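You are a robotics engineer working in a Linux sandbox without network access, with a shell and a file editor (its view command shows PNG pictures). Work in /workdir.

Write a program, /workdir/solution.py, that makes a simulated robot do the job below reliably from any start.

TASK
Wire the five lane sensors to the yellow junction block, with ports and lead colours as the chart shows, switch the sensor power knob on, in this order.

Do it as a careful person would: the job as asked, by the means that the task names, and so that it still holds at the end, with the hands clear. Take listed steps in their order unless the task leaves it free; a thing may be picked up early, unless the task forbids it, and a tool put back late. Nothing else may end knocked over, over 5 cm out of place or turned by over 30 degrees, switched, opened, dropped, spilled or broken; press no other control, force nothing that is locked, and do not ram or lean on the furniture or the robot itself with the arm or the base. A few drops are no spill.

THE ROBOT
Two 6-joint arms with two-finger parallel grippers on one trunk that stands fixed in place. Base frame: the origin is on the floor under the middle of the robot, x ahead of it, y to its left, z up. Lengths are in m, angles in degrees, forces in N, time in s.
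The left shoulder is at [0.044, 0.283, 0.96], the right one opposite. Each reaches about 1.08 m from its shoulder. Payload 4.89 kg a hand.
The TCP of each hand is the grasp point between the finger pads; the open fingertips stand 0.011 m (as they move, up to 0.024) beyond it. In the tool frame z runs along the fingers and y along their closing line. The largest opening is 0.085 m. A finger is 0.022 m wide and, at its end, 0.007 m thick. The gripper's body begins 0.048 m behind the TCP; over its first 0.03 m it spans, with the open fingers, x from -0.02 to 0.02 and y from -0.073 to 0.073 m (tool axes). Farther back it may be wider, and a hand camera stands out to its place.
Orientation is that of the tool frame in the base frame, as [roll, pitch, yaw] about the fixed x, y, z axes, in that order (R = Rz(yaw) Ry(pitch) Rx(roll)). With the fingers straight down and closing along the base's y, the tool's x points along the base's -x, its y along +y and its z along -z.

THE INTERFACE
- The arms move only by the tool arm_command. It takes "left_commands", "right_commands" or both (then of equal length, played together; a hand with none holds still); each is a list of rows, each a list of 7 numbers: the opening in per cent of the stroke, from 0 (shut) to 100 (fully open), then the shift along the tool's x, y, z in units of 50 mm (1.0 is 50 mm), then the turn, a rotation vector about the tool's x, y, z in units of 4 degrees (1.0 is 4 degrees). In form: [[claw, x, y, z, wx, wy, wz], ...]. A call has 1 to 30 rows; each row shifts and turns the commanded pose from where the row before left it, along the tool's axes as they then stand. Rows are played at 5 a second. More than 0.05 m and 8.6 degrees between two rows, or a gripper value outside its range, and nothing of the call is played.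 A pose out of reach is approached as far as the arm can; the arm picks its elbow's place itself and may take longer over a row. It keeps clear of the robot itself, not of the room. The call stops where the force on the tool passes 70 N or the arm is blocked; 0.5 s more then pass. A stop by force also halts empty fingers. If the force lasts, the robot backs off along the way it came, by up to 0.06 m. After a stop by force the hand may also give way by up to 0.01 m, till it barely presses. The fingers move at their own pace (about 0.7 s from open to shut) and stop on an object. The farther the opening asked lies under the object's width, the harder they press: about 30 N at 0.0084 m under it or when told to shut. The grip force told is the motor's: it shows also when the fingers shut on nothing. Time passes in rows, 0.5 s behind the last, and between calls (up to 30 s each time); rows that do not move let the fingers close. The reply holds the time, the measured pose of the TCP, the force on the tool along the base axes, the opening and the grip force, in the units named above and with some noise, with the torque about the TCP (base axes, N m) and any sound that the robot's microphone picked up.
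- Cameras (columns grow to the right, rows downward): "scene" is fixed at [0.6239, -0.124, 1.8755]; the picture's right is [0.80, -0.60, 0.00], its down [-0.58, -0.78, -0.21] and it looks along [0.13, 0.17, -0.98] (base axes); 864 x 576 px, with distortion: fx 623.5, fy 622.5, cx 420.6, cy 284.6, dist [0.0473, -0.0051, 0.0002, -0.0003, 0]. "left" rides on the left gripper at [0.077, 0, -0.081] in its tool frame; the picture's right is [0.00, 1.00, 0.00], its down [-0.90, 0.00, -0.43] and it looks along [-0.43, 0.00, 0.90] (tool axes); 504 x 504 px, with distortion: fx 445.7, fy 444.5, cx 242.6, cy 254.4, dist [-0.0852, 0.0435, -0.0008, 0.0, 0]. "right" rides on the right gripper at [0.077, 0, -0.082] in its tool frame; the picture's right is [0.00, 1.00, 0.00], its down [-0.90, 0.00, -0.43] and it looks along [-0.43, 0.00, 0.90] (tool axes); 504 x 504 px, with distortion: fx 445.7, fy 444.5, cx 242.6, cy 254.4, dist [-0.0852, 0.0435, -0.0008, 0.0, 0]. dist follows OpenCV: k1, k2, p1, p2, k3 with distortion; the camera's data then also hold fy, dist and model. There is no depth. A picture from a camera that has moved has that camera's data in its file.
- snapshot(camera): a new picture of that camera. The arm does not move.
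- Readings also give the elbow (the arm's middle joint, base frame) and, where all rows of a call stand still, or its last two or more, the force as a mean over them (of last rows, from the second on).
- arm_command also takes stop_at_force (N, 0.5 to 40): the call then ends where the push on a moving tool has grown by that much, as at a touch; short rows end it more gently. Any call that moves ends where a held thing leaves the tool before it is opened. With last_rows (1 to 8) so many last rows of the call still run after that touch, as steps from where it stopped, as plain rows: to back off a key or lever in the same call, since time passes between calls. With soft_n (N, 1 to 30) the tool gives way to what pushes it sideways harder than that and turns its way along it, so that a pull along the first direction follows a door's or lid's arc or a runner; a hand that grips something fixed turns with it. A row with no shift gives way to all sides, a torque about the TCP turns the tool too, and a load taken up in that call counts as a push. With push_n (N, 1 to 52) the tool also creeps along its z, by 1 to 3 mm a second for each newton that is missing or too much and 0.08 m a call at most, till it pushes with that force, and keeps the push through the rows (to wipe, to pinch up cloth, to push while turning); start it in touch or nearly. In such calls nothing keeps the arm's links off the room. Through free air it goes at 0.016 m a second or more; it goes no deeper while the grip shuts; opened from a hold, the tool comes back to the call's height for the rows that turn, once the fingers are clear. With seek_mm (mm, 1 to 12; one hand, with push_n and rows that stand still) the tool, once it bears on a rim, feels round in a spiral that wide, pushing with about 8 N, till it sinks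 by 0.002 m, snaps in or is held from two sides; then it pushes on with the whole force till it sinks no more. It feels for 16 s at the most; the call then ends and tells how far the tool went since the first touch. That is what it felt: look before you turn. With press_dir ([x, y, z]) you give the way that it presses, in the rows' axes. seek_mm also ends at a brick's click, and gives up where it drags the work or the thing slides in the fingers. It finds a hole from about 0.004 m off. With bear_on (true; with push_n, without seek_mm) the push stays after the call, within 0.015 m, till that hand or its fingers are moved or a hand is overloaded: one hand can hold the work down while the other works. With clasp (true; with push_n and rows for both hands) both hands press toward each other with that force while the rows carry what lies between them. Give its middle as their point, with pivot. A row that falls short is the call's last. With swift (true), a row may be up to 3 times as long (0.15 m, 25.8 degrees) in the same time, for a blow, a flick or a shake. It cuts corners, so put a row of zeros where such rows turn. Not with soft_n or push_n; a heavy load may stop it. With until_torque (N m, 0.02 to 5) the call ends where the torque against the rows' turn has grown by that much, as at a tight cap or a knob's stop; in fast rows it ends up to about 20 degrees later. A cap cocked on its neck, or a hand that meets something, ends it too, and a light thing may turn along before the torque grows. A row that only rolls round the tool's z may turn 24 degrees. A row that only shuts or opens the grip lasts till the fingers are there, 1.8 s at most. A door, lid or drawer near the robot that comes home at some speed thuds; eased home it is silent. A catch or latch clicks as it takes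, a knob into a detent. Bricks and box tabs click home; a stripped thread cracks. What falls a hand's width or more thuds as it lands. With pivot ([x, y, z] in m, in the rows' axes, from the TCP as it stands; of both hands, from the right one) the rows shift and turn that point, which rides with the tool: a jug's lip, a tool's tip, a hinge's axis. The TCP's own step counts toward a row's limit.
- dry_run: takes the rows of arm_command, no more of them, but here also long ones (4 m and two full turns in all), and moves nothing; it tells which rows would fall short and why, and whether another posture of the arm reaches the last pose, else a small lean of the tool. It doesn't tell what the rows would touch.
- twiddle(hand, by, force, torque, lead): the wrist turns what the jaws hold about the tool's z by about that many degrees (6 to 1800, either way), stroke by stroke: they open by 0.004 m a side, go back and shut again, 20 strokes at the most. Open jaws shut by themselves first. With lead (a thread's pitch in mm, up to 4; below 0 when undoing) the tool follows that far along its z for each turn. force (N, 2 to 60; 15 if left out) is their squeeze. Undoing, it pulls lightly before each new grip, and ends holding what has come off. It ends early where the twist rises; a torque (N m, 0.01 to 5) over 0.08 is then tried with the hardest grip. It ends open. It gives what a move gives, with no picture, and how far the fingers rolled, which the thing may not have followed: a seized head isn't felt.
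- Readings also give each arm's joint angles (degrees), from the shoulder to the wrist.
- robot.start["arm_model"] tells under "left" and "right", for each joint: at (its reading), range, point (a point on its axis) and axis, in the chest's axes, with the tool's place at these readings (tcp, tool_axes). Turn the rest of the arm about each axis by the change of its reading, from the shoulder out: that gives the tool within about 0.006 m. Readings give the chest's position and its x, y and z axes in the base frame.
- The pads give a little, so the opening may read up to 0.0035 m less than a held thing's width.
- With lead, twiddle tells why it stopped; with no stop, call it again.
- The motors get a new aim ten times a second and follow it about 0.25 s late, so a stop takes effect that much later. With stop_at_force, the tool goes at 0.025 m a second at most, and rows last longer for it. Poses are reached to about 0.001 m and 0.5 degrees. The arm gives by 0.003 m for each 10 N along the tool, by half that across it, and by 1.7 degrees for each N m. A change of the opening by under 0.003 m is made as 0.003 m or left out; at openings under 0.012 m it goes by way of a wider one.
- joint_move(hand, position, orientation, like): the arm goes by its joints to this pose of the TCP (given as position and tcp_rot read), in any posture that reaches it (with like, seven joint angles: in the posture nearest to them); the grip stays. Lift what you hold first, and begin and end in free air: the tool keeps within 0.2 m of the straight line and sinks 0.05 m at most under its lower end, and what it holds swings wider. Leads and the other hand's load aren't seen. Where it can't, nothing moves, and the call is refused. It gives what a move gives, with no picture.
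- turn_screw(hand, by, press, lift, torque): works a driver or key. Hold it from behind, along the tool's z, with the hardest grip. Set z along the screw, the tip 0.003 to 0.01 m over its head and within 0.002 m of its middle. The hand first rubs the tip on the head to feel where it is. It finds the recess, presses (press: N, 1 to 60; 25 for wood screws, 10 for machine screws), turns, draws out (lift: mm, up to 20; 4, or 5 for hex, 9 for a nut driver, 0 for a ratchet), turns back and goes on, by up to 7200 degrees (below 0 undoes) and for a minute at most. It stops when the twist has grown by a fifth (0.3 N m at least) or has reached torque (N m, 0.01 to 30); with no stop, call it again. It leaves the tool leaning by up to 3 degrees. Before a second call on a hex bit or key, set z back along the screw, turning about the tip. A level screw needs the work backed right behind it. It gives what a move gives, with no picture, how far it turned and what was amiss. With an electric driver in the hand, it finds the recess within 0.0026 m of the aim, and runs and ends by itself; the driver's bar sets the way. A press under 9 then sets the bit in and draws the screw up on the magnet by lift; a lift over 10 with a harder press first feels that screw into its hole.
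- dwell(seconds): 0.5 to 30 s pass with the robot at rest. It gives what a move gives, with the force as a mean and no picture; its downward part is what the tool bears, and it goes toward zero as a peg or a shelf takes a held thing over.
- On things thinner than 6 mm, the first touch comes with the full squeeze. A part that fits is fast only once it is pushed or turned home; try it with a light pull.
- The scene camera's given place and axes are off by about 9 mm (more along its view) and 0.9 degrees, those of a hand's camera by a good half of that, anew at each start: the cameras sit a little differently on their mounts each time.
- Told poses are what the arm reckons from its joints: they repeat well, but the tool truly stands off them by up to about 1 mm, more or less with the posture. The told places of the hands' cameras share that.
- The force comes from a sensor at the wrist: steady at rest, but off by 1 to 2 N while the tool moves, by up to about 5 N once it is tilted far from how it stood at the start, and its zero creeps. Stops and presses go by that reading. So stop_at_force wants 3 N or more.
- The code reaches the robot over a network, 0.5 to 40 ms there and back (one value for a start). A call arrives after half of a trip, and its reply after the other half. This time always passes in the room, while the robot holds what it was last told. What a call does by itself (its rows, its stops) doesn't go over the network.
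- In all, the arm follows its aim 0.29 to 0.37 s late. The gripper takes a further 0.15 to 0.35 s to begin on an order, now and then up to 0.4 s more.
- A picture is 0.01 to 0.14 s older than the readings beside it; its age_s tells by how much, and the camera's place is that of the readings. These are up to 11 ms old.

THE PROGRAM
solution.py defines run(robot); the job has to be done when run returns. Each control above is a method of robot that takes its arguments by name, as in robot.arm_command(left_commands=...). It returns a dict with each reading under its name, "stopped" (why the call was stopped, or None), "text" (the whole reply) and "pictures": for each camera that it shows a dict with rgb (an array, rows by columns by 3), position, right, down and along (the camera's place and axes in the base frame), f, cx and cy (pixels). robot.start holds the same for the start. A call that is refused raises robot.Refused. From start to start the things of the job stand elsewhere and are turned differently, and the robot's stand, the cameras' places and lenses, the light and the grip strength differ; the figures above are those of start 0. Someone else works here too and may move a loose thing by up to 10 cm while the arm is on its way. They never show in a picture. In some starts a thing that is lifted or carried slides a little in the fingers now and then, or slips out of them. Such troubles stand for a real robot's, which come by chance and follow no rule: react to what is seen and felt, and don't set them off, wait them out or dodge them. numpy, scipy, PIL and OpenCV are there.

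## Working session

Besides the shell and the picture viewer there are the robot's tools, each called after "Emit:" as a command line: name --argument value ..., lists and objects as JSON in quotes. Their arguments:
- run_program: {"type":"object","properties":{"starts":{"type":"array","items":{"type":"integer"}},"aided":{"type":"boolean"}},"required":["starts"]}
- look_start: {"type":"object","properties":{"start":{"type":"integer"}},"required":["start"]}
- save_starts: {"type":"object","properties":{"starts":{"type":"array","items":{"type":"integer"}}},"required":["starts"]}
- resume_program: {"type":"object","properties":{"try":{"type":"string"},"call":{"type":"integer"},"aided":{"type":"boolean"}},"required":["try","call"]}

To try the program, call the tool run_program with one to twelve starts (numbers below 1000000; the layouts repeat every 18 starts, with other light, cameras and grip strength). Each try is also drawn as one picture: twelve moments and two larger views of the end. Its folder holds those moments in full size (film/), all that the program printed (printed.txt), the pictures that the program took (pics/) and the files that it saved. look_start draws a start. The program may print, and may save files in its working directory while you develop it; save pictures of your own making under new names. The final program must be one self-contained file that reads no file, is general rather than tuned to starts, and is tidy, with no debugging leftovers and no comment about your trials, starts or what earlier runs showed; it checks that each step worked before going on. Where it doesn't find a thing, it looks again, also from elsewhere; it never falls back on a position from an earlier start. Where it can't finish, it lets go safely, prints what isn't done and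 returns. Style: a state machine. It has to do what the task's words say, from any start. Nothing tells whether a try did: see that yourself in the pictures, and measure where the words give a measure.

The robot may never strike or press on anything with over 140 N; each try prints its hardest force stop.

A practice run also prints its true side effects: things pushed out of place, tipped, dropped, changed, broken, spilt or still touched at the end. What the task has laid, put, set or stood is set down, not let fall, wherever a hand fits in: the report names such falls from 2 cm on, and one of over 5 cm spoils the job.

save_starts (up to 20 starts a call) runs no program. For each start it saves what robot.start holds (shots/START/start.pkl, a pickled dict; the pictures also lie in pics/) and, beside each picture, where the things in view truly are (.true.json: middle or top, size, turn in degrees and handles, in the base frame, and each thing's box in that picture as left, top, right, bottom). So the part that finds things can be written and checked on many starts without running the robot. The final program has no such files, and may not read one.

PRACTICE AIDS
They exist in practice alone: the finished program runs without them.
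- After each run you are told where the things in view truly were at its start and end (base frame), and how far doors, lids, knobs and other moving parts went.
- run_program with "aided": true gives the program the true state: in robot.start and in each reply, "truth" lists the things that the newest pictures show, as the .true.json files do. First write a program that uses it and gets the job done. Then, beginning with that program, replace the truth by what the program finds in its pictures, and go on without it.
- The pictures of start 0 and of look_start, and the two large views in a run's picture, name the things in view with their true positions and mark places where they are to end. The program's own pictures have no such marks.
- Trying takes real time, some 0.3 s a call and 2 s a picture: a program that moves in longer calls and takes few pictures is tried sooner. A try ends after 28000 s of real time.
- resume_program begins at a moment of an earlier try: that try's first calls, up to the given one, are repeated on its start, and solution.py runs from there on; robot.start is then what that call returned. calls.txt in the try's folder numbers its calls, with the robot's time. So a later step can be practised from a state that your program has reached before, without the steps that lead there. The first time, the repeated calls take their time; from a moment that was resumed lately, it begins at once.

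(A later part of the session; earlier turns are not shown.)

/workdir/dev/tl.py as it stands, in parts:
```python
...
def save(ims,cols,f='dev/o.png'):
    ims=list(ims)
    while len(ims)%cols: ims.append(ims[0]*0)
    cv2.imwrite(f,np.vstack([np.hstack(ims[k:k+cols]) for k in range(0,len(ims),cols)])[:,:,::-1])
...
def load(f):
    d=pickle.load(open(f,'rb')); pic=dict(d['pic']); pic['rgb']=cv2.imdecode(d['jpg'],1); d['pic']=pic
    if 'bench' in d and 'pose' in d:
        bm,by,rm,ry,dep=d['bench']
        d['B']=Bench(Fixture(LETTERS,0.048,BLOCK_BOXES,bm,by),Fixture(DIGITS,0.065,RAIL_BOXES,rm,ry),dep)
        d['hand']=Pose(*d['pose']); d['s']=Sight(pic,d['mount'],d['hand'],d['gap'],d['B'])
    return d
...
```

Emit:
resume_program --try "014_start37" --call 135 --aided true

```text
start 37: the program ran to its end; ended at 748 s after 196 calls; force stops 0; side effects: none; picture: runs/017_start37/film.png
truly, at the start (base frame, m): yellow lead middle [0.678, 0.239, 0.744]; yellow plug middle [0.711, 0.578, 0.747], turned -2.0 degrees; yellow plug middle [0.629, -0.098, 0.747], turned 174.0 degrees; red lead middle [0.664, 0.03, 0.745]; red plug middle [0.653, 0.36, 0.747], turned -16.0 degrees; red plug middle [0.731, -0.306, 0.747], turned 177.0 degrees; blue lead middle [0.67, 0.112, 0.746]; blue plug middle [0.687, 0.445, 0.747], turned 19.0 degrees; blue plug middle [0.631, -0.227, 0.747], turned 176.0 degrees; green lead middle [0.738, 0.049, 0.743]; green plug middle [0.807, 0.395, 0.747], turned 160.0 degrees; green plug middle [0.68, -0.296, 0.747], turned 178.0 degrees; grey lead middle [0.845, 0.222, 0.743]; grey plug middle [0.862, 0.56, 0.747], turned -14.0 degrees; grey plug middle [0.843, -0.119, 0.747], turned 177.0 degrees;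 sensor power knob middle [0.918, -0.025, 0.829], turned to 0.0 degrees (shut 0.0, open 90.0)
truly, at the end (base frame, m): yellow lead middle [0.725, 0.15, 0.758]; yellow plug middle [0.853, 0.4, 0.78], turned -87.0 degrees; yellow plug middle [0.853, -0.097, 0.78], turned -95.0 degrees; red lead middle [0.722, 0.211, 0.753]; red plug middle [0.853, 0.465, 0.78], turned -89.0 degrees; red plug middle [0.853, -0.001, 0.78], turned -97.0 degrees; blue lead middle [0.72, 0.044, 0.76]; blue plug middle [0.853, 0.27, 0.78], turned -92.0 degrees; blue plug middle [0.853, -0.145, 0.78], turned -85.0 degrees; green lead middle [0.766, 0.046, 0.752]; green plug middle [0.853, 0.205, 0.78], turned -75.0 degrees; green plug middle [0.853, 0.047, 0.78], turned -101.0 degrees; grey lead middle [0.769, 0.161, 0.757]; grey plug middle [0.853, 0.335, 0.78], turned 85.0 degrees; grey plug middle [0.853, 0.095, 0.78], turned -94.0 degrees; sensor power knob middle [0.918, -0.025, 0.829], turned to 90.0 degrees (shut 0.0, open 90.0)
truly, parts that move: sensor power knob turns from 0 (shut) to 90 (open) degrees: 0 at the start, 0 to 90 on the way, 90 at the end
All five sensors are wired and the power is on.
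```

```bash
cd /workdir && python dev/seq.py 017
```

```text
017_start37 748 END cpu 20 |  3:pcirsr 1:pcis C:pci 2:pcirsr E:p(g18.0) F:pci E:pci VERIFY K K
```

Emit:
run_program --starts '[100,101,102,103,104,105,106,107,108,109,110,111]'

```text
start 100: the program ran to its end; ended at 598 s after 292 calls; force stops 0; side effects: none; picture: runs/018_start100/film.png
truly, at the start (base frame, m): yellow lead middle [0.623, 0.09, 0.743]; yellow plug middle [0.637, 0.432, 0.747], turned 3.0 degrees; yellow plug middle [0.609, -0.252, 0.747], turned 2.0 degrees; red lead middle [0.714, 0.246, 0.743]; red plug middle [0.761, 0.598, 0.747], turned -4.0 degrees; red plug middle [0.668, -0.105, 0.747], turned -5.0 degrees; blue lead middle [0.833, 0.235, 0.744]; blue plug middle [0.85, 0.575, 0.747], turned 175.0 degrees; blue plug middle [0.809, -0.106, 0.748], turned -12.0 degrees; green lead middle [0.684, 0.137, 0.743]; green plug middle [0.726, 0.489, 0.747], turned 165.0 degrees; green plug middle [0.644, -0.215, 0.747], turned 159.0 degrees; grey lead middle [0.808, 0.093, 0.743]; grey plug middle [0.772, 0.432, 0.747], turned 170.0 degrees; grey plug middle [0.851, -0.247, 0.747], turned -178.0 degrees; sensor power knob middle [0.918, -0.025, 0.829], turned to 0.0 degrees (shut 0.0, open 90.0)
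truly, at the end (base frame, m): yellow lead middle [0.728, 0.153, 0.759]; yellow plug middle [0.853, 0.4, 0.78], turned -83.0 degrees; yellow plug middle [0.853, -0.097, 0.78], turned -89.0 degrees; red lead middle [0.723, 0.245, 0.752]; red plug middle [0.853, 0.465, 0.78], turned -87.0 degrees; red plug middle [0.853, -0.001, 0.78], turned 91.0 degrees; blue lead middle [0.739, 0.087, 0.753]; blue plug middle [0.853, 0.27, 0.78], turned 86.0 degrees; blue plug middle [0.853, -0.145, 0.78], turned 85.0 degrees; green lead middle [0.692, 0.096, 0.753]; green plug middle [0.853, 0.205, 0.78], turned -41.0 degrees; green plug middle [0.853, 0.047, 0.78], turned 97.0 degrees; grey lead middle [0.714, 0.145, 0.753]; grey plug middle [0.853, 0.335, 0.78], turned -86.0 degrees; grey plug middle [0.853, 0.095, 0.78], turned -92.0 degrees; sensor power knob middle [0.918, -0.025, 0.829], turned to 90.0 degrees (shut 0.0, open 90.0)
truly, parts that move: sensor power knob turns from 0 (shut) to 90 (open) degrees: 0 at the start, 0 to 90 on the way, 90 at the end
All five sensors are wired and the power is on.

start 101: the program ran to its end; ended at 646 s after 304 calls; force stops 0; side effects: none; picture: runs/018_start101/film.png
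truly, at the start (base frame, m): yellow lead middle [0.618, -0.008, 0.743]; yellow plug middle [0.627, 0.335, 0.747], turned 2.0 degrees; yellow plug middle [0.608, -0.351, 0.747], turned 8.0 degrees; red lead middle [0.745, 0.134, 0.743]; red plug middle [0.77, 0.488, 0.747], turned -1.0 degrees; red plug middle [0.721, -0.219, 0.747], turned -1.0 degrees; blue lead middle [0.69, 0.108, 0.743]; blue plug middle [0.698, 0.45, 0.747], turned 4.0 degrees; blue plug middle [0.684, -0.235, 0.747], turned 10.0 degrees; green lead middle [0.654, -0.05, 0.743]; green plug middle [0.641, 0.303, 0.747], turned 179.0 degrees; green plug middle [0.648, -0.404, 0.747], turned -2.0 degrees; grey lead middle [0.765, -0.039, 0.743]; grey plug middle [0.795, 0.302, 0.747], turned 169.0 degrees; grey plug middle [0.737, -0.38, 0.747], turned 171.0 degrees; sensor power knob middle [0.918, -0.125, 0.829], turned to 0.0 degrees (shut 0.0, open 90.0)
truly, at the end (base frame, m): yellow lead middle [0.729, 0.048, 0.762]; yellow plug middle [0.853, 0.3, 0.78], turned -79.0 degrees; yellow plug middle [0.853, -0.197, 0.78], turned -88.0 degrees; red lead middle [0.719, 0.11, 0.751]; red plug middle [0.853, 0.365, 0.78], turned -81.0 degrees; red plug middle [0.853, -0.101, 0.78], turned 83.0 degrees; blue lead middle [0.714, -0.018, 0.755]; blue plug middle [0.853, 0.17, 0.78], turned -85.0 degrees; blue plug middle [0.853, -0.245, 0.781], turned -22.0 degrees; green lead middle [0.677, 0.023, 0.755]; green plug middle [0.853, 0.105, 0.78], turned -74.0 degrees; green plug middle [0.853, -0.053, 0.78], turned -90.0 degrees; grey lead middle [0.701, 0.069, 0.754]; grey plug middle [0.853, 0.235, 0.78], turned 72.0 degrees; grey plug middle [0.853, -0.005, 0.78], turned -88.0 degrees;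 sensor power knob middle [0.918, -0.125, 0.829], turned to 90.0 degrees (shut 0.0, open 90.0)
truly, parts that move: sensor power knob turns from 0 (shut) to 90 (open) degrees: 0 at the start, 0 to 90 on the way, 90 at the end
All five sensors are wired and the power is on.

start 102: the program ran to its end; ended at 599 s after 288 calls; force stops 0; side effects: none; picture: runs/018_start102/film.png
truly, at the start (base frame, m): yellow lead middle [0.616, 0.165, 0.743]; yellow plug middle [0.616, 0.507, 0.747], turned 6.0 degrees; yellow plug middle [0.617, -0.178, 0.747], turned 5.0 degrees; red lead middle [0.655, 0.096, 0.743]; red plug middle [0.671, 0.45, 0.747], turned 1.0 degrees; red plug middle [0.641, -0.258, 0.747], turned 0.0 degrees; blue lead middle [0.711, 0.168, 0.743]; blue plug middle [0.71, 0.511, 0.747], turned 12.0 degrees; blue plug middle [0.714, -0.174, 0.747], turned 3.0 degrees; green lead middle [0.744, 0.15, 0.743]; green plug middle [0.745, 0.504, 0.747], turned 173.0 degrees; green plug middle [0.745, -0.204, 0.747], turned 169.0 degrees; grey lead middle [0.815, 0.092, 0.743]; grey plug middle [0.797, 0.434, 0.747], turned 177.0 degrees; grey plug middle [0.835, -0.25, 0.747], turned 180.0 degrees; sensor power knob middle [0.918, -0.025, 0.829], turned to 0.0 degrees (shut 0.0, open 90.0)
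truly, at the end (base frame, m): yellow lead middle [0.728, 0.15, 0.758]; yellow plug middle [0.853, 0.4, 0.78], turned -88.0 degrees; yellow plug middle [0.853, -0.097, 0.78], turned -91.0 degrees; red lead middle [0.71, 0.223, 0.753]; red plug middle [0.853, 0.465, 0.78], turned -86.0 degrees; red plug middle [0.853, -0.001, 0.78], turned -98.0 degrees; blue lead middle [0.711, 0.041, 0.754]; blue plug middle [0.852, 0.27, 0.78], turned -87.0 degrees; blue plug middle [0.853, -0.145, 0.78], turned -92.0 degrees; green lead middle [0.792, 0.066, 0.757]; green plug middle [0.853, 0.205, 0.78], turned -83.0 degrees; green plug middle [0.853, 0.047, 0.78], turned -90.0 degrees; grey lead middle [0.728, 0.151, 0.756]; grey plug middle [0.853, 0.335, 0.78], turned -106.0 degrees; grey plug middle [0.853, 0.095, 0.78], turned -94.0 degrees; sensor power knob middle [0.918, -0.025, 0.829], turned to 90.0 degrees (shut 0.0, open 90.0)
truly, parts that move: sensor power knob turns from 0 (shut) to 90 (open) degrees: 0 at the start, 0 to 90 on the way, 90 at the end
All five sensors are wired and the power is on.

start 103: the program ran to its end; ended at 677 s after 318 calls; force stops 0; side effects: none; picture: runs/018_start103/film.png
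truly, at the start (base frame, m): yellow lead middle [0.617, 0.122, 0.743]; yellow plug middle [0.623, 0.465, 0.747], turned 4.0 degrees; yellow plug middle [0.611, -0.22, 0.747], turned 3.0 degrees; red lead middle [0.674, 0.06, 0.743]; red plug middle [0.669, 0.415, 0.747], turned 5.0 degrees; red plug middle [0.681, -0.294, 0.747], turned 4.0 degrees; blue lead middle [0.736, 0.24, 0.743]; blue plug middle [0.798, 0.575, 0.747], turned 173.0 degrees; blue plug middle [0.693, -0.099, 0.747], turned -10.0 degrees; green lead middle [0.794, 0.191, 0.744]; green plug middle [0.745, 0.536, 0.747], turned 176.0 degrees; green plug middle [0.842, -0.157, 0.747], turned 8.0 degrees; grey lead middle [0.796, 0.145, 0.746]; grey plug middle [0.822, 0.487, 0.747], turned 179.0 degrees; grey plug middle [0.781, -0.198, 0.747], turned -3.0 degrees; sensor power knob middle [0.918, -0.025, 0.829], turned to 0.0 degrees (shut 0.0, open 90.0)
truly, at the end (base frame, m): yellow lead middle [0.729, 0.146, 0.756]; yellow plug middle [0.853, 0.4, 0.78], turned -87.0 degrees; yellow plug middle [0.853, -0.097, 0.78], turned 92.0 degrees; red lead middle [0.718, 0.217, 0.754]; red plug middle [0.853, 0.465, 0.78], turned 27.0 degrees; red plug middle [0.853, -0.001, 0.78], turned -90.0 degrees; blue lead middle [0.724, 0.094, 0.752]; blue plug middle [0.853, 0.27, 0.78], turned 86.0 degrees; blue plug middle [0.853, -0.145, 0.78], turned 94.0 degrees; green lead middle [0.721, 0.109, 0.759]; green plug middle [0.853, 0.205, 0.78], turned -89.0 degrees; green plug middle [0.853, 0.047, 0.78], turned -89.0 degrees; grey lead middle [0.722, 0.148, 0.754]; grey plug middle [0.853, 0.335, 0.78], turned -91.0 degrees; grey plug middle [0.853, 0.095, 0.78], turned 88.0 degrees; sensor power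 knob middle [0.918, -0.025, 0.829], turned to 90.0 degrees (shut 0.0, open 90.0)
truly, parts that move: sensor power knob turns from 0 (shut) to 90 (open) degrees: 0 at the start, 0 to 90 on the way, 90 at the end
All five sensors are wired and the power is on.

start 104: the program ran to its end; ended at 673 s after 317 calls; force stops 0; side effects: none; picture: runs/018_start104/film.png
truly, at the start (base frame, m): yellow lead middle [0.614, 0.046, 0.743]; yellow plug middle [0.604, 0.388, 0.747], turned 7.0 degrees; yellow plug middle [0.623, -0.296, 0.747], turned 6.0 degrees; red lead middle [0.786, 0.252, 0.743]; red plug middle [0.756, 0.605, 0.748], turned 167.0 degrees; red plug middle [0.841, -0.097, 0.748], turned 13.0 degrees; blue lead middle [0.661, 0.16, 0.743]; blue plug middle [0.679, 0.502, 0.747], turned 9.0 degrees; blue plug middle [0.645, -0.182, 0.747], turned 0.0 degrees; green lead middle [0.763, 0.038, 0.744]; green plug middle [0.844, 0.372, 0.748], turned -33.0 degrees; green plug middle [0.736, -0.314, 0.748], turned 141.0 degrees; grey lead middle [0.816, 0.151, 0.743]; grey plug middle [0.811, 0.493, 0.748], turned 159.0 degrees; grey plug middle [0.814, -0.192, 0.748], turned 40.0 degrees; sensor power knob middle [0.918, -0.025, 0.829], turned to 0.0 degrees (shut 0.0, open 90.0)
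truly, at the end (base frame, m): yellow lead middle [0.727, 0.152, 0.761]; yellow plug middle [0.853, 0.4, 0.78], turned 39.0 degrees; yellow plug middle [0.853, -0.097, 0.78], turned -89.0 degrees; red lead middle [0.718, 0.207, 0.753]; red plug middle [0.853, 0.465, 0.78], turned -93.0 degrees; red plug middle [0.853, -0.001, 0.78], turned -98.0 degrees; blue lead middle [0.706, 0.072, 0.755]; blue plug middle [0.853, 0.27, 0.78], turned -79.0 degrees; blue plug middle [0.853, -0.145, 0.78], turned -92.0 degrees; green lead middle [0.76, 0.14, 0.763]; green plug middle [0.853, 0.205, 0.78], turned -68.0 degrees; green plug middle [0.853, 0.047, 0.78], turned -90.0 degrees; grey lead middle [0.708, 0.175, 0.754]; grey plug middle [0.853, 0.335, 0.78], turned -86.0 degrees; grey plug middle [0.852, 0.095, 0.78], turned -91.0 degrees; sensor power knob middle [0.918, -0.025, 0.829], turned to 90.0 degrees (shut 0.0, open 90.0)
truly, parts that move: sensor power knob turns from 0 (shut) to 90 (open) degrees: 0 at the start, 0 to 90 on the way, 90 at the end
All five sensors are wired and the power is on.

start 105: the program ran to its end; ended at 630 s after 303 calls; force stops 0; side effects: none; picture: runs/018_start105/film.png
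truly, at the start (base frame, m): yellow lead middle [0.613, 0.039, 0.743]; yellow plug middle [0.627, 0.381, 0.747], turned 3.0 degrees; yellow plug middle [0.599, -0.303, 0.747], turned 2.0 degrees; red lead middle [0.666, 0.068, 0.743]; red plug middle [0.661, 0.422, 0.747], turned 4.0 degrees; red plug middle [0.673, -0.287, 0.747], turned 4.0 degrees; blue lead middle [0.776, 0.079, 0.744]; blue plug middle [0.792, 0.419, 0.747], turned -3.0 degrees; blue plug middle [0.759, -0.259, 0.747], turned -178.0 degrees; green lead middle [0.785, -0.081, 0.743]; green plug middle [0.749, 0.267, 0.747], turned -179.0 degrees; green plug middle [0.823, -0.431, 0.747], turned 7.0 degrees; grey lead middle [0.799, -0.01, 0.743]; grey plug middle [0.823, 0.327, 0.747], turned 160.0 degrees; grey plug middle [0.767, -0.346, 0.747], turned 175.0 degrees; sensor power knob middle [0.918, -0.175, 0.829], turned to 0.0 degrees (shut 0.0, open 90.0)
truly, at the end (base frame, m): yellow lead middle [0.73, -0.003, 0.757]; yellow plug middle [0.853, 0.25, 0.78], turned 82.0 degrees; yellow plug middle [0.853, -0.247, 0.78], turned 59.0 degrees; red lead middle [0.711, 0.08, 0.753]; red plug middle [0.853, 0.315, 0.781], turned -99.0 degrees; red plug middle [0.853, -0.151, 0.78], turned 117.0 degrees; blue lead middle [0.734, -0.043, 0.753]; blue plug middle [0.853, 0.12, 0.78], turned -87.0 degrees; blue plug middle [0.853, -0.295, 0.78], turned -92.0 degrees; green lead middle [0.788, -0.038, 0.757]; green plug middle [0.853, 0.055, 0.78], turned 61.0 degrees; green plug middle [0.853, -0.103, 0.78], turned -90.0 degrees; grey lead middle [0.795, -0.006, 0.759]; grey plug middle [0.853, 0.185, 0.78], turned -89.0 degrees; grey plug middle [0.853, -0.055, 0.78], turned -102.0 degrees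; sensor power knob middle [0.918, -0.175, 0.829], turned to 90.0 degrees (shut 0.0, open 90.0)
truly, parts that move: sensor power knob turns from 0 (shut) to 90 (open) degrees: 0 at the start, 0 to 90 on the way, 90 at the end
All five sensors are wired and the power is on.

start 106: the program ran to its end; ended at 664 s after 302 calls; force stops 0; side effects: none; picture: runs/018_start106/film.png
truly, at the start (base frame, m): yellow lead middle [0.616, 0.122, 0.743]; yellow plug middle [0.616, 0.465, 0.747], turned 5.0 degrees; yellow plug middle [0.617, -0.22, 0.747], turned 4.0 degrees; red lead middle [0.656, 0.103, 0.743]; red plug middle [0.648, 0.458, 0.747], turned 5.0 degrees; red plug middle [0.665, -0.251, 0.747], turned 4.0 degrees; blue lead middle [0.688, -0.005, 0.743]; blue plug middle [0.689, 0.338, 0.747], turned 11.0 degrees; blue plug middle [0.689, -0.347, 0.747], turned 4.0 degrees; green lead middle [0.807, 0.032, 0.743]; green plug middle [0.818, 0.387, 0.747], turned 171.0 degrees; green plug middle [0.798, -0.322, 0.747], turned 167.0 degrees; grey lead middle [0.752, -0.007, 0.743]; grey plug middle [0.78, 0.335, 0.747], turned 170.0 degrees; grey plug middle [0.726, -0.348, 0.747], turned 172.0 degrees; sensor power knob middle [0.918, -0.075, 0.829], turned to 0.0 degrees (shut 0.0, open 90.0)
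truly, at the end (base frame, m): yellow lead middle [0.724, 0.103, 0.76]; yellow plug middle [0.853, 0.35, 0.78], turned -87.0 degrees; yellow plug middle [0.853, -0.147, 0.781], turned -58.0 degrees; red lead middle [0.713, 0.177, 0.756]; red plug middle [0.853, 0.415, 0.78], turned -87.0 degrees; red plug middle [0.853, -0.051, 0.78], turned -88.0 degrees; blue lead middle [0.714, -0.001, 0.752]; blue plug middle [0.853, 0.22, 0.78], turned 36.0 degrees; blue plug middle [0.853, -0.195, 0.779], turned -131.0 degrees; green lead middle [0.734, 0.13, 0.754]; green plug middle [0.853, 0.155, 0.78], turned 86.0 degrees; green plug middle [0.853, -0.003, 0.78], turned -97.0 degrees; grey lead middle [0.728, 0.173, 0.754]; grey plug middle [0.853, 0.285, 0.78], turned -75.0 degrees; grey plug middle [0.853, 0.045, 0.78], turned -100.0 degrees; sensor power knob middle [0.918, -0.075, 0.829], turned to 90.0 degrees (shut 0.0, open 90.0)
truly, parts that move: sensor power knob turns from 0 (shut) to 90 (open) degrees: 0 at the start, 0 to 90 on the way, 90 at the end
All five sensors are wired and the power is on.

start 107: the program ran to its end; ended at 932 s after 403 calls; force stops 0; side effects: none; picture: runs/018_start107/film.png
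truly, at the start (base frame, m): yellow lead middle [0.744, 0.003, 0.744]; yellow plug middle [0.831, 0.325, 0.747], turned -33.0 degrees; yellow plug middle [0.701, -0.333, 0.747], turned 16.0 degrees; red lead middle [0.641, 0.055, 0.743]; red plug middle [0.646, 0.41, 0.747], turned 3.0 degrees; red plug middle [0.637, -0.299, 0.747], turned 2.0 degrees; blue lead middle [0.822, 0.222, 0.743]; blue plug middle [0.808, 0.564, 0.747], turned -178.0 degrees; blue plug middle [0.842, -0.119, 0.747], turned 5.0 degrees; green lead middle [0.793, 0.145, 0.743]; green plug middle [0.748, 0.493, 0.747], turned -178.0 degrees; green plug middle [0.841, -0.204, 0.747], turned -178.0 degrees; grey lead middle [0.787, 0.134, 0.744]; grey plug middle [0.798, 0.476, 0.747], turned -2.0 degrees; grey plug middle [0.779, -0.208, 0.747], turned 176.0 degrees; sensor power knob middle [0.918, -0.075, 0.829], turned to 0.0 degrees (shut 0.0, open 90.0)
truly, at the end (base frame, m): yellow lead middle [0.733, 0.104, 0.755]; yellow plug middle [0.853, 0.35, 0.78], turned 87.0 degrees; yellow plug middle [0.853, -0.147, 0.78], turned -72.0 degrees; red lead middle [0.721, 0.212, 0.754]; red plug middle [0.853, 0.415, 0.78], turned -89.0 degrees; red plug middle [0.853, -0.05, 0.78], turned 130.0 degrees; blue lead middle [0.759, 0.027, 0.766]; blue plug middle [0.853, 0.22, 0.78], turned -87.0 degrees; blue plug middle [0.853, -0.195, 0.779], turned 89.0 degrees; green lead middle [0.71, 0.048, 0.754]; green plug middle [0.853, 0.155, 0.78], turned 82.0 degrees; green plug middle [0.853, -0.003, 0.78], turned -93.0 degrees; grey lead middle [0.718, 0.152, 0.753]; grey plug middle [0.853, 0.285, 0.78], turned -62.0 degrees; grey plug middle [0.853, 0.045, 0.78], turned 90.0 degrees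; sensor power knob middle [0.918, -0.075, 0.829], turned to 90.0 degrees (shut 0.0, open 90.0)
truly, parts that move: sensor power knob turns from 0 (shut) to 90 (open) degrees: 0 at the start, 0 to 90 on the way, 90 at the end
All five sensors are wired and the power is on.

start 108: the program ran to its end; ended at 629 s after 304 calls; force stops 0; side effects: none; picture: runs/018_start108/film.png
truly, at the start (base frame, m): yellow lead middle [0.608, 0.093, 0.743]; yellow plug middle [0.598, 0.436, 0.747], turned 7.0 degrees; yellow plug middle [0.618, -0.249, 0.747], turned 6.0 degrees; red lead middle [0.66, 0.127, 0.743]; red plug middle [0.649, 0.481, 0.747], turned 5.0 degrees; red plug middle [0.671, -0.227, 0.747], turned 4.0 degrees; blue lead middle [0.704, 0.1, 0.743]; blue plug middle [0.705, 0.442, 0.747], turned 10.0 degrees; blue plug middle [0.705, -0.242, 0.747], turned 3.0 degrees; green lead middle [0.743, 0.027, 0.743]; green plug middle [0.746, 0.381, 0.747], turned 172.0 degrees; green plug middle [0.742, -0.328, 0.747], turned 168.0 degrees; grey lead middle [0.833, 0.141, 0.743]; grey plug middle [0.822, 0.483, 0.747], turned 176.0 degrees; grey plug middle [0.845, -0.201, 0.747], turned 179.0 degrees; sensor power knob middle [0.918, -0.075, 0.829], turned to 0.0 degrees (shut 0.0, open 90.0)
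truly, at the end (base frame, m): yellow lead middle [0.728, 0.097, 0.762]; yellow plug middle [0.853, 0.35, 0.78], turned -83.0 degrees; yellow plug middle [0.853, -0.147, 0.78], turned 90.0 degrees; red lead middle [0.709, 0.168, 0.757]; red plug middle [0.853, 0.415, 0.78], turned -90.0 degrees; red plug middle [0.853, -0.051, 0.78], turned 98.0 degrees; blue lead middle [0.72, 0.048, 0.754]; blue plug middle [0.853, 0.22, 0.78], turned -112.0 degrees; blue plug middle [0.853, -0.195, 0.78], turned 117.0 degrees; green lead middle [0.711, 0.108, 0.752]; green plug middle [0.853, 0.155, 0.78], turned -82.0 degrees; green plug middle [0.853, -0.003, 0.78], turned -93.0 degrees; grey lead middle [0.764, 0.131, 0.753]; grey plug middle [0.853, 0.285, 0.78], turned -87.0 degrees; grey plug middle [0.853, 0.045, 0.78], turned 119.0 degrees; sensor power knob middle [0.918, -0.075, 0.829], turned to 90.0 degrees (shut 0.0, open 90.0)
truly, parts that move: sensor power knob turns from 0 (shut) to 90 (open) degrees: 0 at the start, 0 to 90 on the way, 90 at the end
All five sensors are wired and the power is on.

start 109: the program ran to its end; ended at 843 s after 360 calls; force stops 0; side effects: none; picture: runs/018_start109/film.png
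truly, at the start (base frame, m): yellow lead middle [0.678, 0.239, 0.744]; yellow plug middle [0.711, 0.578, 0.747], turned -2.0 degrees; yellow plug middle [0.629, -0.098, 0.747], turned 174.0 degrees; red lead middle [0.664, 0.03, 0.745]; red plug middle [0.653, 0.36, 0.747], turned -16.0 degrees; red plug middle [0.731, -0.306, 0.747], turned 177.0 degrees; blue lead middle [0.67, 0.112, 0.746]; blue plug middle [0.687, 0.445, 0.747], turned 19.0 degrees; blue plug middle [0.631, -0.227, 0.747], turned 176.0 degrees; green lead middle [0.738, 0.049, 0.743]; green plug middle [0.807, 0.395, 0.747], turned 160.0 degrees; green plug middle [0.68, -0.296, 0.747], turned 178.0 degrees; grey lead middle [0.845, 0.222, 0.743]; grey plug middle [0.862, 0.56, 0.747], turned -14.0 degrees; grey plug middle [0.843, -0.119, 0.747], turned 177.0 degrees; sensor power knob middle [0.918, -0.025, 0.829], turned to 0.0 degrees (shut 0.0, open 90.0)
truly, at the end (base frame, m): yellow lead middle [0.726, 0.156, 0.759]; yellow plug middle [0.853, 0.4, 0.78], turned 83.0 degrees; yellow plug middle [0.853, -0.097, 0.78], turned -90.0 degrees; red lead middle [0.723, 0.212, 0.754]; red plug middle [0.853, 0.465, 0.78], turned -84.0 degrees; red plug middle [0.853, -0.001, 0.78], turned -90.0 degrees; blue lead middle [0.756, 0.063, 0.758]; blue plug middle [0.853, 0.27, 0.78], turned -94.0 degrees; blue plug middle [0.853, -0.145, 0.78], turned -90.0 degrees; green lead middle [0.754, 0.071, 0.763]; green plug middle [0.853, 0.205, 0.78], turned -54.0 degrees; green plug middle [0.853, 0.047, 0.78], turned -101.0 degrees; grey lead middle [0.714, 0.22, 0.753]; grey plug middle [0.853, 0.335, 0.779], turned 78.0 degrees; grey plug middle [0.853, 0.095, 0.78], turned -93.0 degrees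; sensor power knob middle [0.918, -0.025, 0.829], turned to 90.0 degrees (shut 0.0, open 90.0)
truly, parts that move: sensor power knob turns from 0 (shut) to 90 (open) degrees: 0 at the start, 0 to 90 on the way, 90 at the end
All five sensors are wired and the power is on.

start 110: the program ran to its end; ended at 641 s after 307 calls; force stops 0; side effects: none; picture: runs/018_start110/film.png
truly, at the start (base frame, m): yellow lead middle [0.664, 0.226, 0.743]; yellow plug middle [0.698, 0.567, 0.747], turned 2.0 degrees; yellow plug middle [0.63, -0.115, 0.747], turned 0.0 degrees; red lead middle [0.76, 0.073, 0.744]; red plug middle [0.669, 0.407, 0.748], turned -153.0 degrees; red plug middle [0.797, -0.263, 0.747], turned -20.0 degrees; blue lead middle [0.673, 0.134, 0.743]; blue plug middle [0.71, 0.473, 0.747], turned 177.0 degrees; blue plug middle [0.638, -0.206, 0.747], turned -2.0 degrees; green lead middle [0.81, 0.112, 0.743]; green plug middle [0.745, 0.459, 0.747], turned 125.0 degrees; green plug middle [0.865, -0.237, 0.747], turned 95.0 degrees; grey lead middle [0.751, 0.082, 0.744]; grey plug middle [0.792, 0.421, 0.747], turned 174.0 degrees; grey plug middle [0.754, -0.259, 0.747], turned 6.0 degrees; sensor power knob middle [0.918, -0.025, 0.829], turned to 0.0 degrees (shut 0.0, open 90.0)
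truly, at the end (base frame, m): yellow lead middle [0.729, 0.149, 0.758]; yellow plug middle [0.853, 0.4, 0.78], turned -94.0 degrees; yellow plug middle [0.853, -0.097, 0.78], turned 168.0 degrees; red lead middle [0.732, 0.196, 0.756]; red plug middle [0.853, 0.465, 0.78], turned -89.0 degrees; red plug middle [0.853, -0.001, 0.78], turned 93.0 degrees; blue lead middle [0.708, 0.054, 0.753]; blue plug middle [0.853, 0.27, 0.78], turned -76.0 degrees; blue plug middle [0.853, -0.145, 0.78], turned -124.0 degrees; green lead middle [0.785, 0.107, 0.756]; green plug middle [0.853, 0.205, 0.78], turned 39.0 degrees; green plug middle [0.853, 0.047, 0.78], turned -90.0 degrees; grey lead middle [0.719, 0.137, 0.755]; grey plug middle [0.853, 0.335, 0.78], turned -87.0 degrees; grey plug middle [0.853, 0.095, 0.78], turned -91.0 degrees; sensor power knob middle [0.918, -0.025, 0.829], turned to 90.0 degrees (shut 0.0, open 90.0)
truly, parts that move: sensor power knob turns from 0 (shut) to 90 (open) degrees: 0 at the start, 0 to 90 on the way, 90 at the end
All five sensors are wired and the power is on.

start 111: the program ran to its end; ended at 607 s after 296 calls; force stops 0; side effects: none; picture: runs/018_start111/film.png
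truly, at the start (base frame, m): yellow lead middle [0.712, 0.154, 0.745]; yellow plug middle [0.708, 0.495, 0.747], turned 177.0 degrees; yellow plug middle [0.718, -0.186, 0.748], turned 1.0 degrees; red lead middle [0.641, -0.04, 0.744]; red plug middle [0.672, 0.313, 0.747], turned 175.0 degrees; red plug middle [0.612, -0.393, 0.747], turned -4.0 degrees; blue lead middle [0.67, -0.038, 0.743]; blue plug middle [0.602, 0.297, 0.747], turned 28.0 degrees; blue plug middle [0.739, -0.374, 0.747], turned 17.0 degrees; green lead middle [0.699, -0.037, 0.744]; green plug middle [0.755, 0.312, 0.747], turned 168.0 degrees; green plug middle [0.654, -0.384, 0.747], turned -179.0 degrees; grey lead middle [0.84, 0.005, 0.743]; grey plug middle [0.827, 0.348, 0.747], turned 176.0 degrees; grey plug middle [0.855, -0.337, 0.747], turned 179.0 degrees; sensor power knob middle [0.918, -0.125, 0.829], turned to 0.0 degrees (shut 0.0, open 90.0)
truly, at the end (base frame, m): yellow lead middle [0.727, 0.051, 0.755]; yellow plug middle [0.853, 0.3, 0.78], turned -164.0 degrees; yellow plug middle [0.853, -0.197, 0.78], turned 90.0 degrees; red lead middle [0.714, 0.13, 0.754]; red plug middle [0.853, 0.365, 0.78], turned -84.0 degrees; red plug middle [0.853, -0.101, 0.78], turned -90.0 degrees; blue lead middle [0.707, -0.031, 0.755]; blue plug middle [0.853, 0.17, 0.78], turned -86.0 degrees; blue plug middle [0.853, -0.245, 0.78], turned -92.0 degrees; green lead middle [0.786, -0.068, 0.763]; green plug middle [0.853, 0.105, 0.78], turned -63.0 degrees; green plug middle [0.853, -0.053, 0.78], turned -92.0 degrees; grey lead middle [0.742, 0.036, 0.756]; grey plug middle [0.853, 0.235, 0.78], turned 53.0 degrees; grey plug middle [0.853, -0.005, 0.78], turned -112.0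 degrees; sensor power knob middle [0.918, -0.125, 0.829], turned to 90.0 degrees (shut 0.0, open 90.0)
truly, parts that move: sensor power knob turns from 0 (shut) to 90 (open) degrees: 0 at the start, 0 to 90 on the way, 90 at the end
All five sensors are wired and the power is on.
```

```bash
cd /workdir && python dev/seq.py 018
```

```text
018_start100 598 END cpu 28 |  A:pci B:pci C:pci 4:pci 5:pci 3:pci 2:pci 1:pci E:pci F:pci VERIFY K K
018_start101 646 END cpu 25 |  2:.DRAW(g32.0) 5:pci A:pci B:pci C:pci 3:pci 2:pci 1:pci E:pci F:pcis 4:pci VERIFY K K
018_start102 599 END cpu 23 |  5:pci A:pci B:pci 4:pci C:pci 3:pci 2:pci E:pci F:pci 1:pci VERIFY K K
018_start103 676 END cpu 31 |  B:.DRAW(g32.0)!g 5:pci B:.DRAW(g32.0) A:pci 4:pci 3:pci B:pci F:pci E:pci 2:pci 1:pci C:pci VERIFY K K
018_start104 673 END cpu 35 |  C:.DRAW(g32.1) A:pci 5:.DRAW(g32.1) 5:pci B:pci 4:pci C:pci 3:pci 2:pci 1:pci F:pci E:pcis VERIFY K K
018_start105 630 END cpu 28 |  A:pci B:pc!g 5:pci B:pci 4:pci C:pci 3:pci 2:pci 1:pcis E:pci F:pci VERIFY K K
018_start106 664 END cpu 29 |  A:pci 5:pci B:pci 4:pci 3:pci 2:pci 1:pci C:pcir E:pcisr F:pcis VERIFY K K
018_start107 932 END cpu 53 |  B:.DRAW(g32.0)!g F:.DRAW(g32.0) 5:pci 4:pci F:.DRAW(g32.0) C:pci 2:p.LAY 2:pci 3:pci A:pcisrsrrsr.LAY!g A:pci F:.DRAW(g32.4) 1:pci B:pci F:pcis E:pci VERIFY K K
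018_start108 629 END cpu 25 |  A:.DRAW(g31.8) 5:pci A:pci B:pci 4:pci C:pci 3:pci 2:pci E:pci F:pci 1:pci VERIFY K K
018_start109 843 END cpu 47 |  A:.DRAW(g31.9) 3:.DRAW(g31.9) 5:pci A:pci B:pci 4:pci 1:pci C:pcisrsrrsr.LAY!g 3:pci 2:pci C:pci E:p!g!dci F:pci VERIFY K K
018_start110 641 END cpu 36 |  5:pci A:pci 3:.DRAW(g32.0) B:pci 4:pci C:pci 3:pci E:p!g!dci F:pci 2:pci 1:pci VERIFY K K
018_start111 608 END cpu 33 |  5:pci A:pci B:pci 4:pci 3:pci 1:pci C:pci 2:pci E:pci F:pci VERIFY K K
```

View /workdir/runs/018_start107/film.png

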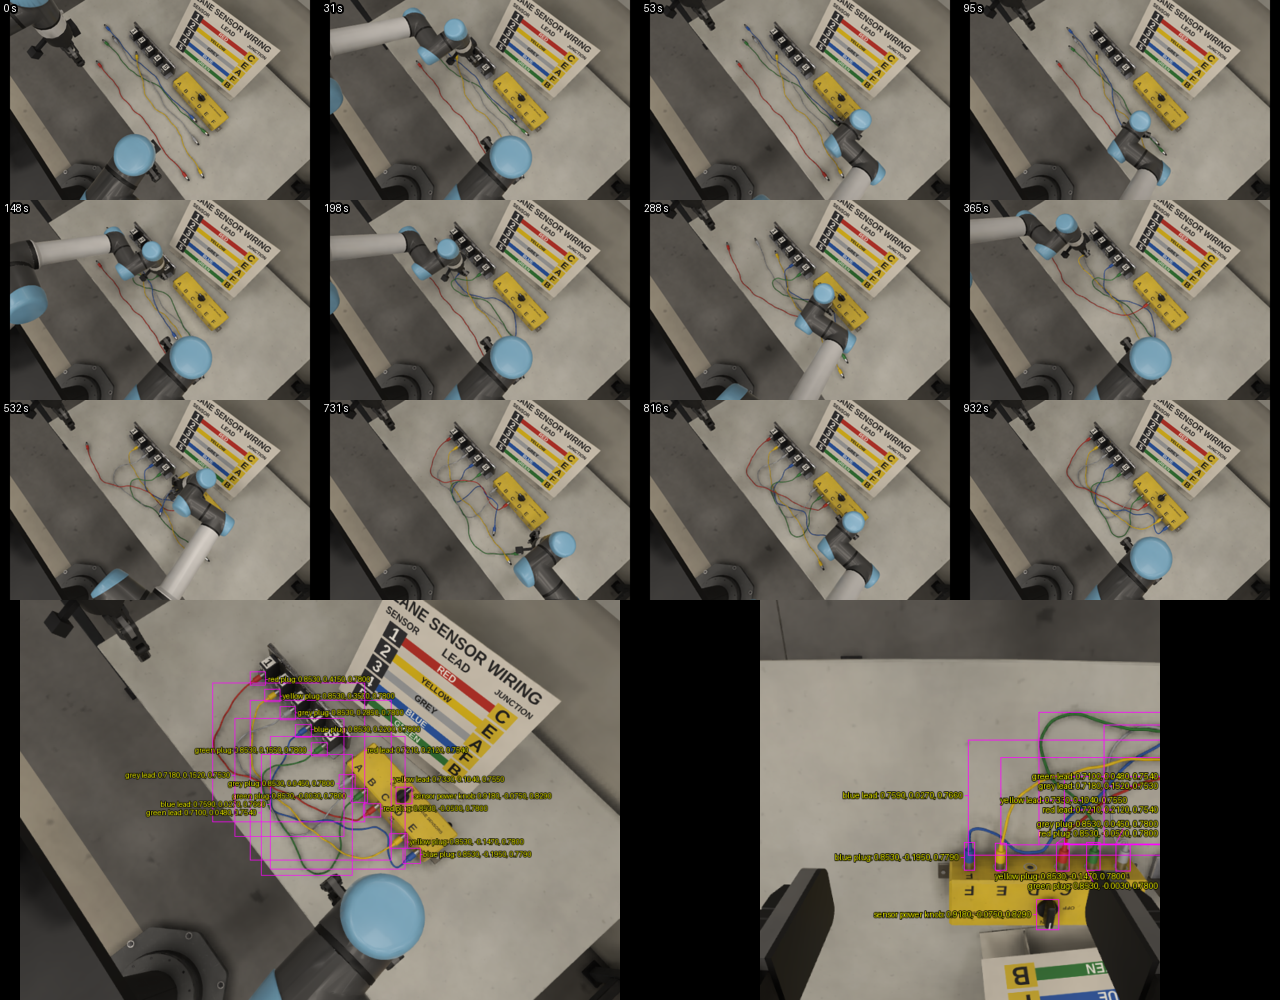

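```bash
cd /workdir && awk '/== EXAMINE/{p=($0~/grey A/)} p' runs/018_start107/log.txt | grep -v "option\|loose" | cut -c1-210 | head -50; echo; awk '/== EXAMINE/{p=($0~/red C/)} p' runs/018_start109/log.txt | grep -v "option\|loose" | cut -c1-210 | head -42
```

```text
430 == EXAMINE grey A h0 call 198
437     pic p058_examine_right
437   above <grey [ 784.1 -206.5  747.6] y99 p-0 s0.75> 
437   pinch plan A 145.9 ([ 784.1 -209.6  744.1] y99 l-0 r8) along -20.5 depth 3.6 y -0.0 lean -0 crowd 144
441     pic p059_examine_right
441   raised <grey [ 784.  -206.2  749.1] y99 p-5 s0.75> 
441   pinch plan A 7.7 ([ 784.5 -209.   745.8] y99 l3 r0) along -20.0 depth 3.5 y -0.0 lean 8 crowd 7
441 == PINCH grey A h0 call 202
445     pic p060_pinch_right
445   raised <grey [ 783.9 -205.4  748.8] y99 p-8 s0.75> 
445   pinch plan A 8.2 ([ 784.4 -208.9  745.6] y99 l-8 r0) along -20.5 depth 3.6 y 0.0 lean -0 crowd 7
451   descend True [-0.4  0.8  0.4] [0.3, 0.4, 1.4]
453     grip 0.0 gap 0.0148 f 23.8 [-0.5, -0.1, 4.1]
453 == CARRY grey A h0 call 208
470     pic p061_carry_right
470   hold gap 0.0148 along -19.7 depth 3.1 y 0.0 lean -0  []
470 == INSERT grey A h0 call 212
475     ! right 8.0  ([838.6  45.5 777. ] y-0 l-1 r16) F [-5.6, -2.2, 1.4] gap 0.0148 None 
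481     ! right 10.0 seek ([854.3  40.1 781.1] y0 l-1 r15) F [-3.5, 0.0, 0.1] gap 0.0148 None stopped in row 7 (right hand): it sank and bears again, or is held from two sides; the commanded pose is now t
483     ! right 21.0  ([855.6  40.  780.8] y-0 l-2 r15) F [-23.2, -4.5, 3.7] gap 0.0148 None 
484     ! right 21.0 rock ([852.2  40.3 782.9] y-2 l-8 r15) F [-51.8, -17.8, 6.5] gap 0.0148 None 
501     ! right 21.0 seek ([851.   38.3 783.2] y2 l-8 r14) F [-4.5, 4.5, 11.0] gap 0.0148 None 
502     ! right 21.0 rock ([850.1  37.6 783.3] y2 l-9 r14) F [0.5, 6.1, 10.1] gap 0.0148 None 
503     ! right 2.0  ([850.1  37.6 783.3] y2 l-9 r14) F [0.5, 6.1, 9.7] gap 0.0148 None 
513     ! right 8.0  ([848.8  45.8 782.9] y-0 l-1 r16) F [-4.5, -1.4, 0.8] gap 0.0148 None 
515     ! right 21.0  ([855.5  45.4 783. ] y-0 l-1 r16) F [-18.3, -4.3, 3.3] gap 0.0148 None 
517     ! right 21.0 rock ([853.1  45.2 784.9] y-1 l-9 r16) F [-28.5, -6.9, 3.8] gap 0.0148 None 
532     ! right 21.0 seek ([851.7  39.7 792.7] y-0 l-8 r19) F [-9.9, 4.5, 1.0] gap 0.0144 None 
533     ! right 21.0 rock ([851.5  39.8 793.1] y-0 l-11 r19) F [-23.8, 0.9, 3.4] gap 0.0144 None 
534     ! right 2.0  ([849.8  36.  792.5] y-0 l-10 r19) F [-0.8, 0.4, 0.3] gap 0.0144 None 
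538 == LAY_DOWN grey A h1 call 230
538   clearing ([ 784.4 -208.9  744.5] y99 l-0 r0) -> ([ 664.4 -228.9  744.5] y124 l-0 r0)
560     ! right   ([ 663.9 -228.7  751.2] y123 l-1 r0) F [0.8, 1.2, 2.4] gap 0.0144 None stopped in row 10 (right hand): the force on the tool changed by as much as was asked; the commanded pose now 
560     go failed right ([ 663.9 -228.7  751.2] y123 l-1 r0) -> ([ 664.4 -228.9  745.5] y124 l-0 r0) {'step': 0.005, 'guard': 4.0}
564 == SURVEY  call 236
570     pic p062_survey_left
570     pic p063_survey_right
570 == CHOOSE  call 239
570 == EXAMINE grey A h1 call 239
577     pic p064_examine_right
577   above <grey [ 652.3 -236.4  747.6] y-128 p-0 s0.81> 
577   pinch plan A 0.4 ([ 651.8 -237.   742.7] y-128 l8 r0) along -16.8 depth 4.9 y 0.0 lean 8 crowd 0
581     pic p065_examine_right
585     pic p066_examine_right
585   raised <grey [ 652.2 -236.6  747.7] y-127 p-1 s0.73> 
585   pinch plan A 0.0 ([ 653.6 -234.7  742.8] y-127 l7 r0) along -19.8 depth 4.9 y 0.0 lean 8 crowd 0
585 == PINCH grey A h1 call 245
589     pic p067_pinch_right
589   raised <grey [ 652.  -236.6  747.7] y-127 p-1 s0.74> 
589   pinch plan A 0.0 ([ 653.4 -234.7  742.8] y-127 l7 r0) along -19.8 depth 4.9 y -0.0 lean 8 crowd 0

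384 == EXAMINE red C h0 call 175
391     pic p053_examine_right
391   above <red [ 743.  -168.6  747.9] y-84 p0 s0.90> 
391   pinch plan C 0.0 ([ 742.8 -166.3  743. ] y-84 l8 r0) along -19.8 depth 4.9 y -0.0 lean 8 crowd 0
391 == PINCH red C h0 call 177
393     pic p054_pinch_right
393   raised <red [ 743.1 -168.5  747.9] y-84 p-0 s0.90> 
393   pinch plan C 0.0 ([ 742.8 -166.2  742.9] y-84 l8 r0) along -19.8 depth 4.9 y 0.0 lean 8 crowd 0
399   descend True [-0.3 -0.3  0. ] [0.6, -0.2, 0.1]
401     grip 0.0 gap 0.0149 f 36.4 [0.6, 0.0, 0.0]
401 == CARRY red C h0 call 183
414     pic p055_carry_right
414   hold gap 0.0149 along -19.5 depth 4.9 y 0.0 lean 8  []
414 == INSERT red C h0 call 186
419     ! right 8.0  ([838.9   0.4 775.6] y0 l8 r0) F [-8.9, 0.2, 0.9] gap 0.0149 None 
436     ! right 10.0 seek ([843.5   0.3 773.1] y-1 l7 r3) F [-12.4, -12.6, 10.4] gap 0.0149 None 
438     ! right 21.0  ([843.9   0.4 772.8] y-1 l7 r3) F [-21.2, -13.5, 10.8] gap 0.0149 None 
442     ! right 21.0 rock ([845.9   0.8 767.4] y-0 l7 r3) F [-16.8, -12.4, 4.6] gap 0.0152 None 
459     ! right 21.0 seek ([846.    1.3 762.6] y1 l7 r8) F [-6.5, -2.5, -3.2] gap 0.0149 None 
463     ! right 21.0 rock ([849.3   2.1 759.8] y1 l7 r8) F [-16.9, -2.3, -5.2] gap 0.0149 None 
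464     ! right 2.0  ([848.8   1.9 760.6] y2 l7 r8) F [-4.3, -0.9, -6.5] gap 0.0149 None 
474     ! right 8.0  ([847.1   0.6 779.8] y-0 l8 r-0) F [-9.8, -2.3, 0.1] gap 0.0149 None 
476     ! right 21.0  ([851.9   1.2 776.3] y-0 l7 r-0) F [-14.8, -0.7, -3.6] gap 0.0149 None 
480     ! right 21.0 rock ([857.2   1.8 778. ] y-0 l8 r-0) F [-17.6, -0.3, -0.4] gap 0.0149 None 
497     ! right 21.0 seek ([857.2   1.9 778.2] y-0 l8 r-0) F [-4.4, 0.8, -0.4] gap 0.0149 None 
501     ! right 21.0 rock ([859.2   2.1 776.7] y0 l7 r-0) F [-17.1, -1.1, -0.7] gap 0.0149 None 
502     ! right 2.0  ([859.2   1.8 777.1] y0 l8 r-0) F [-3.9, 0.5, -1.1] gap 0.0149 None 
506 == LAY_DOWN red C h1 call 204
506   clearing ([ 742.8 -166.2  743. ] y-84 l8 r0) -> ([ 782.8 -146.2  743. ] y-84 l8 r0)
519     ! right   ([ 780.  -146.9  773.9] y-83 l8 r0) F [-0.1, -1.3, 2.5] gap 0.0149 None stopped in row 6 (right hand): the force on the tool changed by as much as was asked; the commanded pose now l
519     go failed right ([ 780.  -146.9  773.9] y-83 l8 r0) -> ([ 782.8 -146.2  744. ] y-84 l8 r0) {'step': 0.005, 'guard': 4.0}
523 == SURVEY  call 209
527     pic p056_survey_left
527     pic p057_survey_right
527 == CHOOSE  call 212
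627 == EXAMINE red C h1 call 258
634     pic p070_examine_right
634   above <red [ 739.3 -147.9  747.9] y-155 p0 s0.89> 
634   pinch plan C 1.9 ([ 741.8 -146.2  744.3] y-155 l0 r-8) along -20.5 depth 3.6 y -0.0 lean 0 crowd 0
634 == PINCH red C h1 call 260
638     pic p071_pinch_right
638   raised <red [ 739.4 -147.9  747.9] y-155 p0 s0.90> 
```

```bash
cd /workdir && cat > dev/sh.py <<'E'
import sys
from tl import *
ims=[]
for a in sys.argv[1:]:
    run,ns=a.split(':')
    for n in ns.split(','):
        f=glob.glob(f'runs/{run}/p{int(n):03d}*')[0]; d=load(f); im=cv2.resize(d['pic']['rgb'],(504,504)).copy()
        cv2.putText(im,f[5:],(5,15),0,0.5,(255,0,255),1); ims.append(im)
save(ims,4)
E
PYTHONPATH=dev:$PYTHONPATH python dev/sh.py 018_start107:58,59,60,61 018_start109:54,55,72,57
```

```text
(no output)
```

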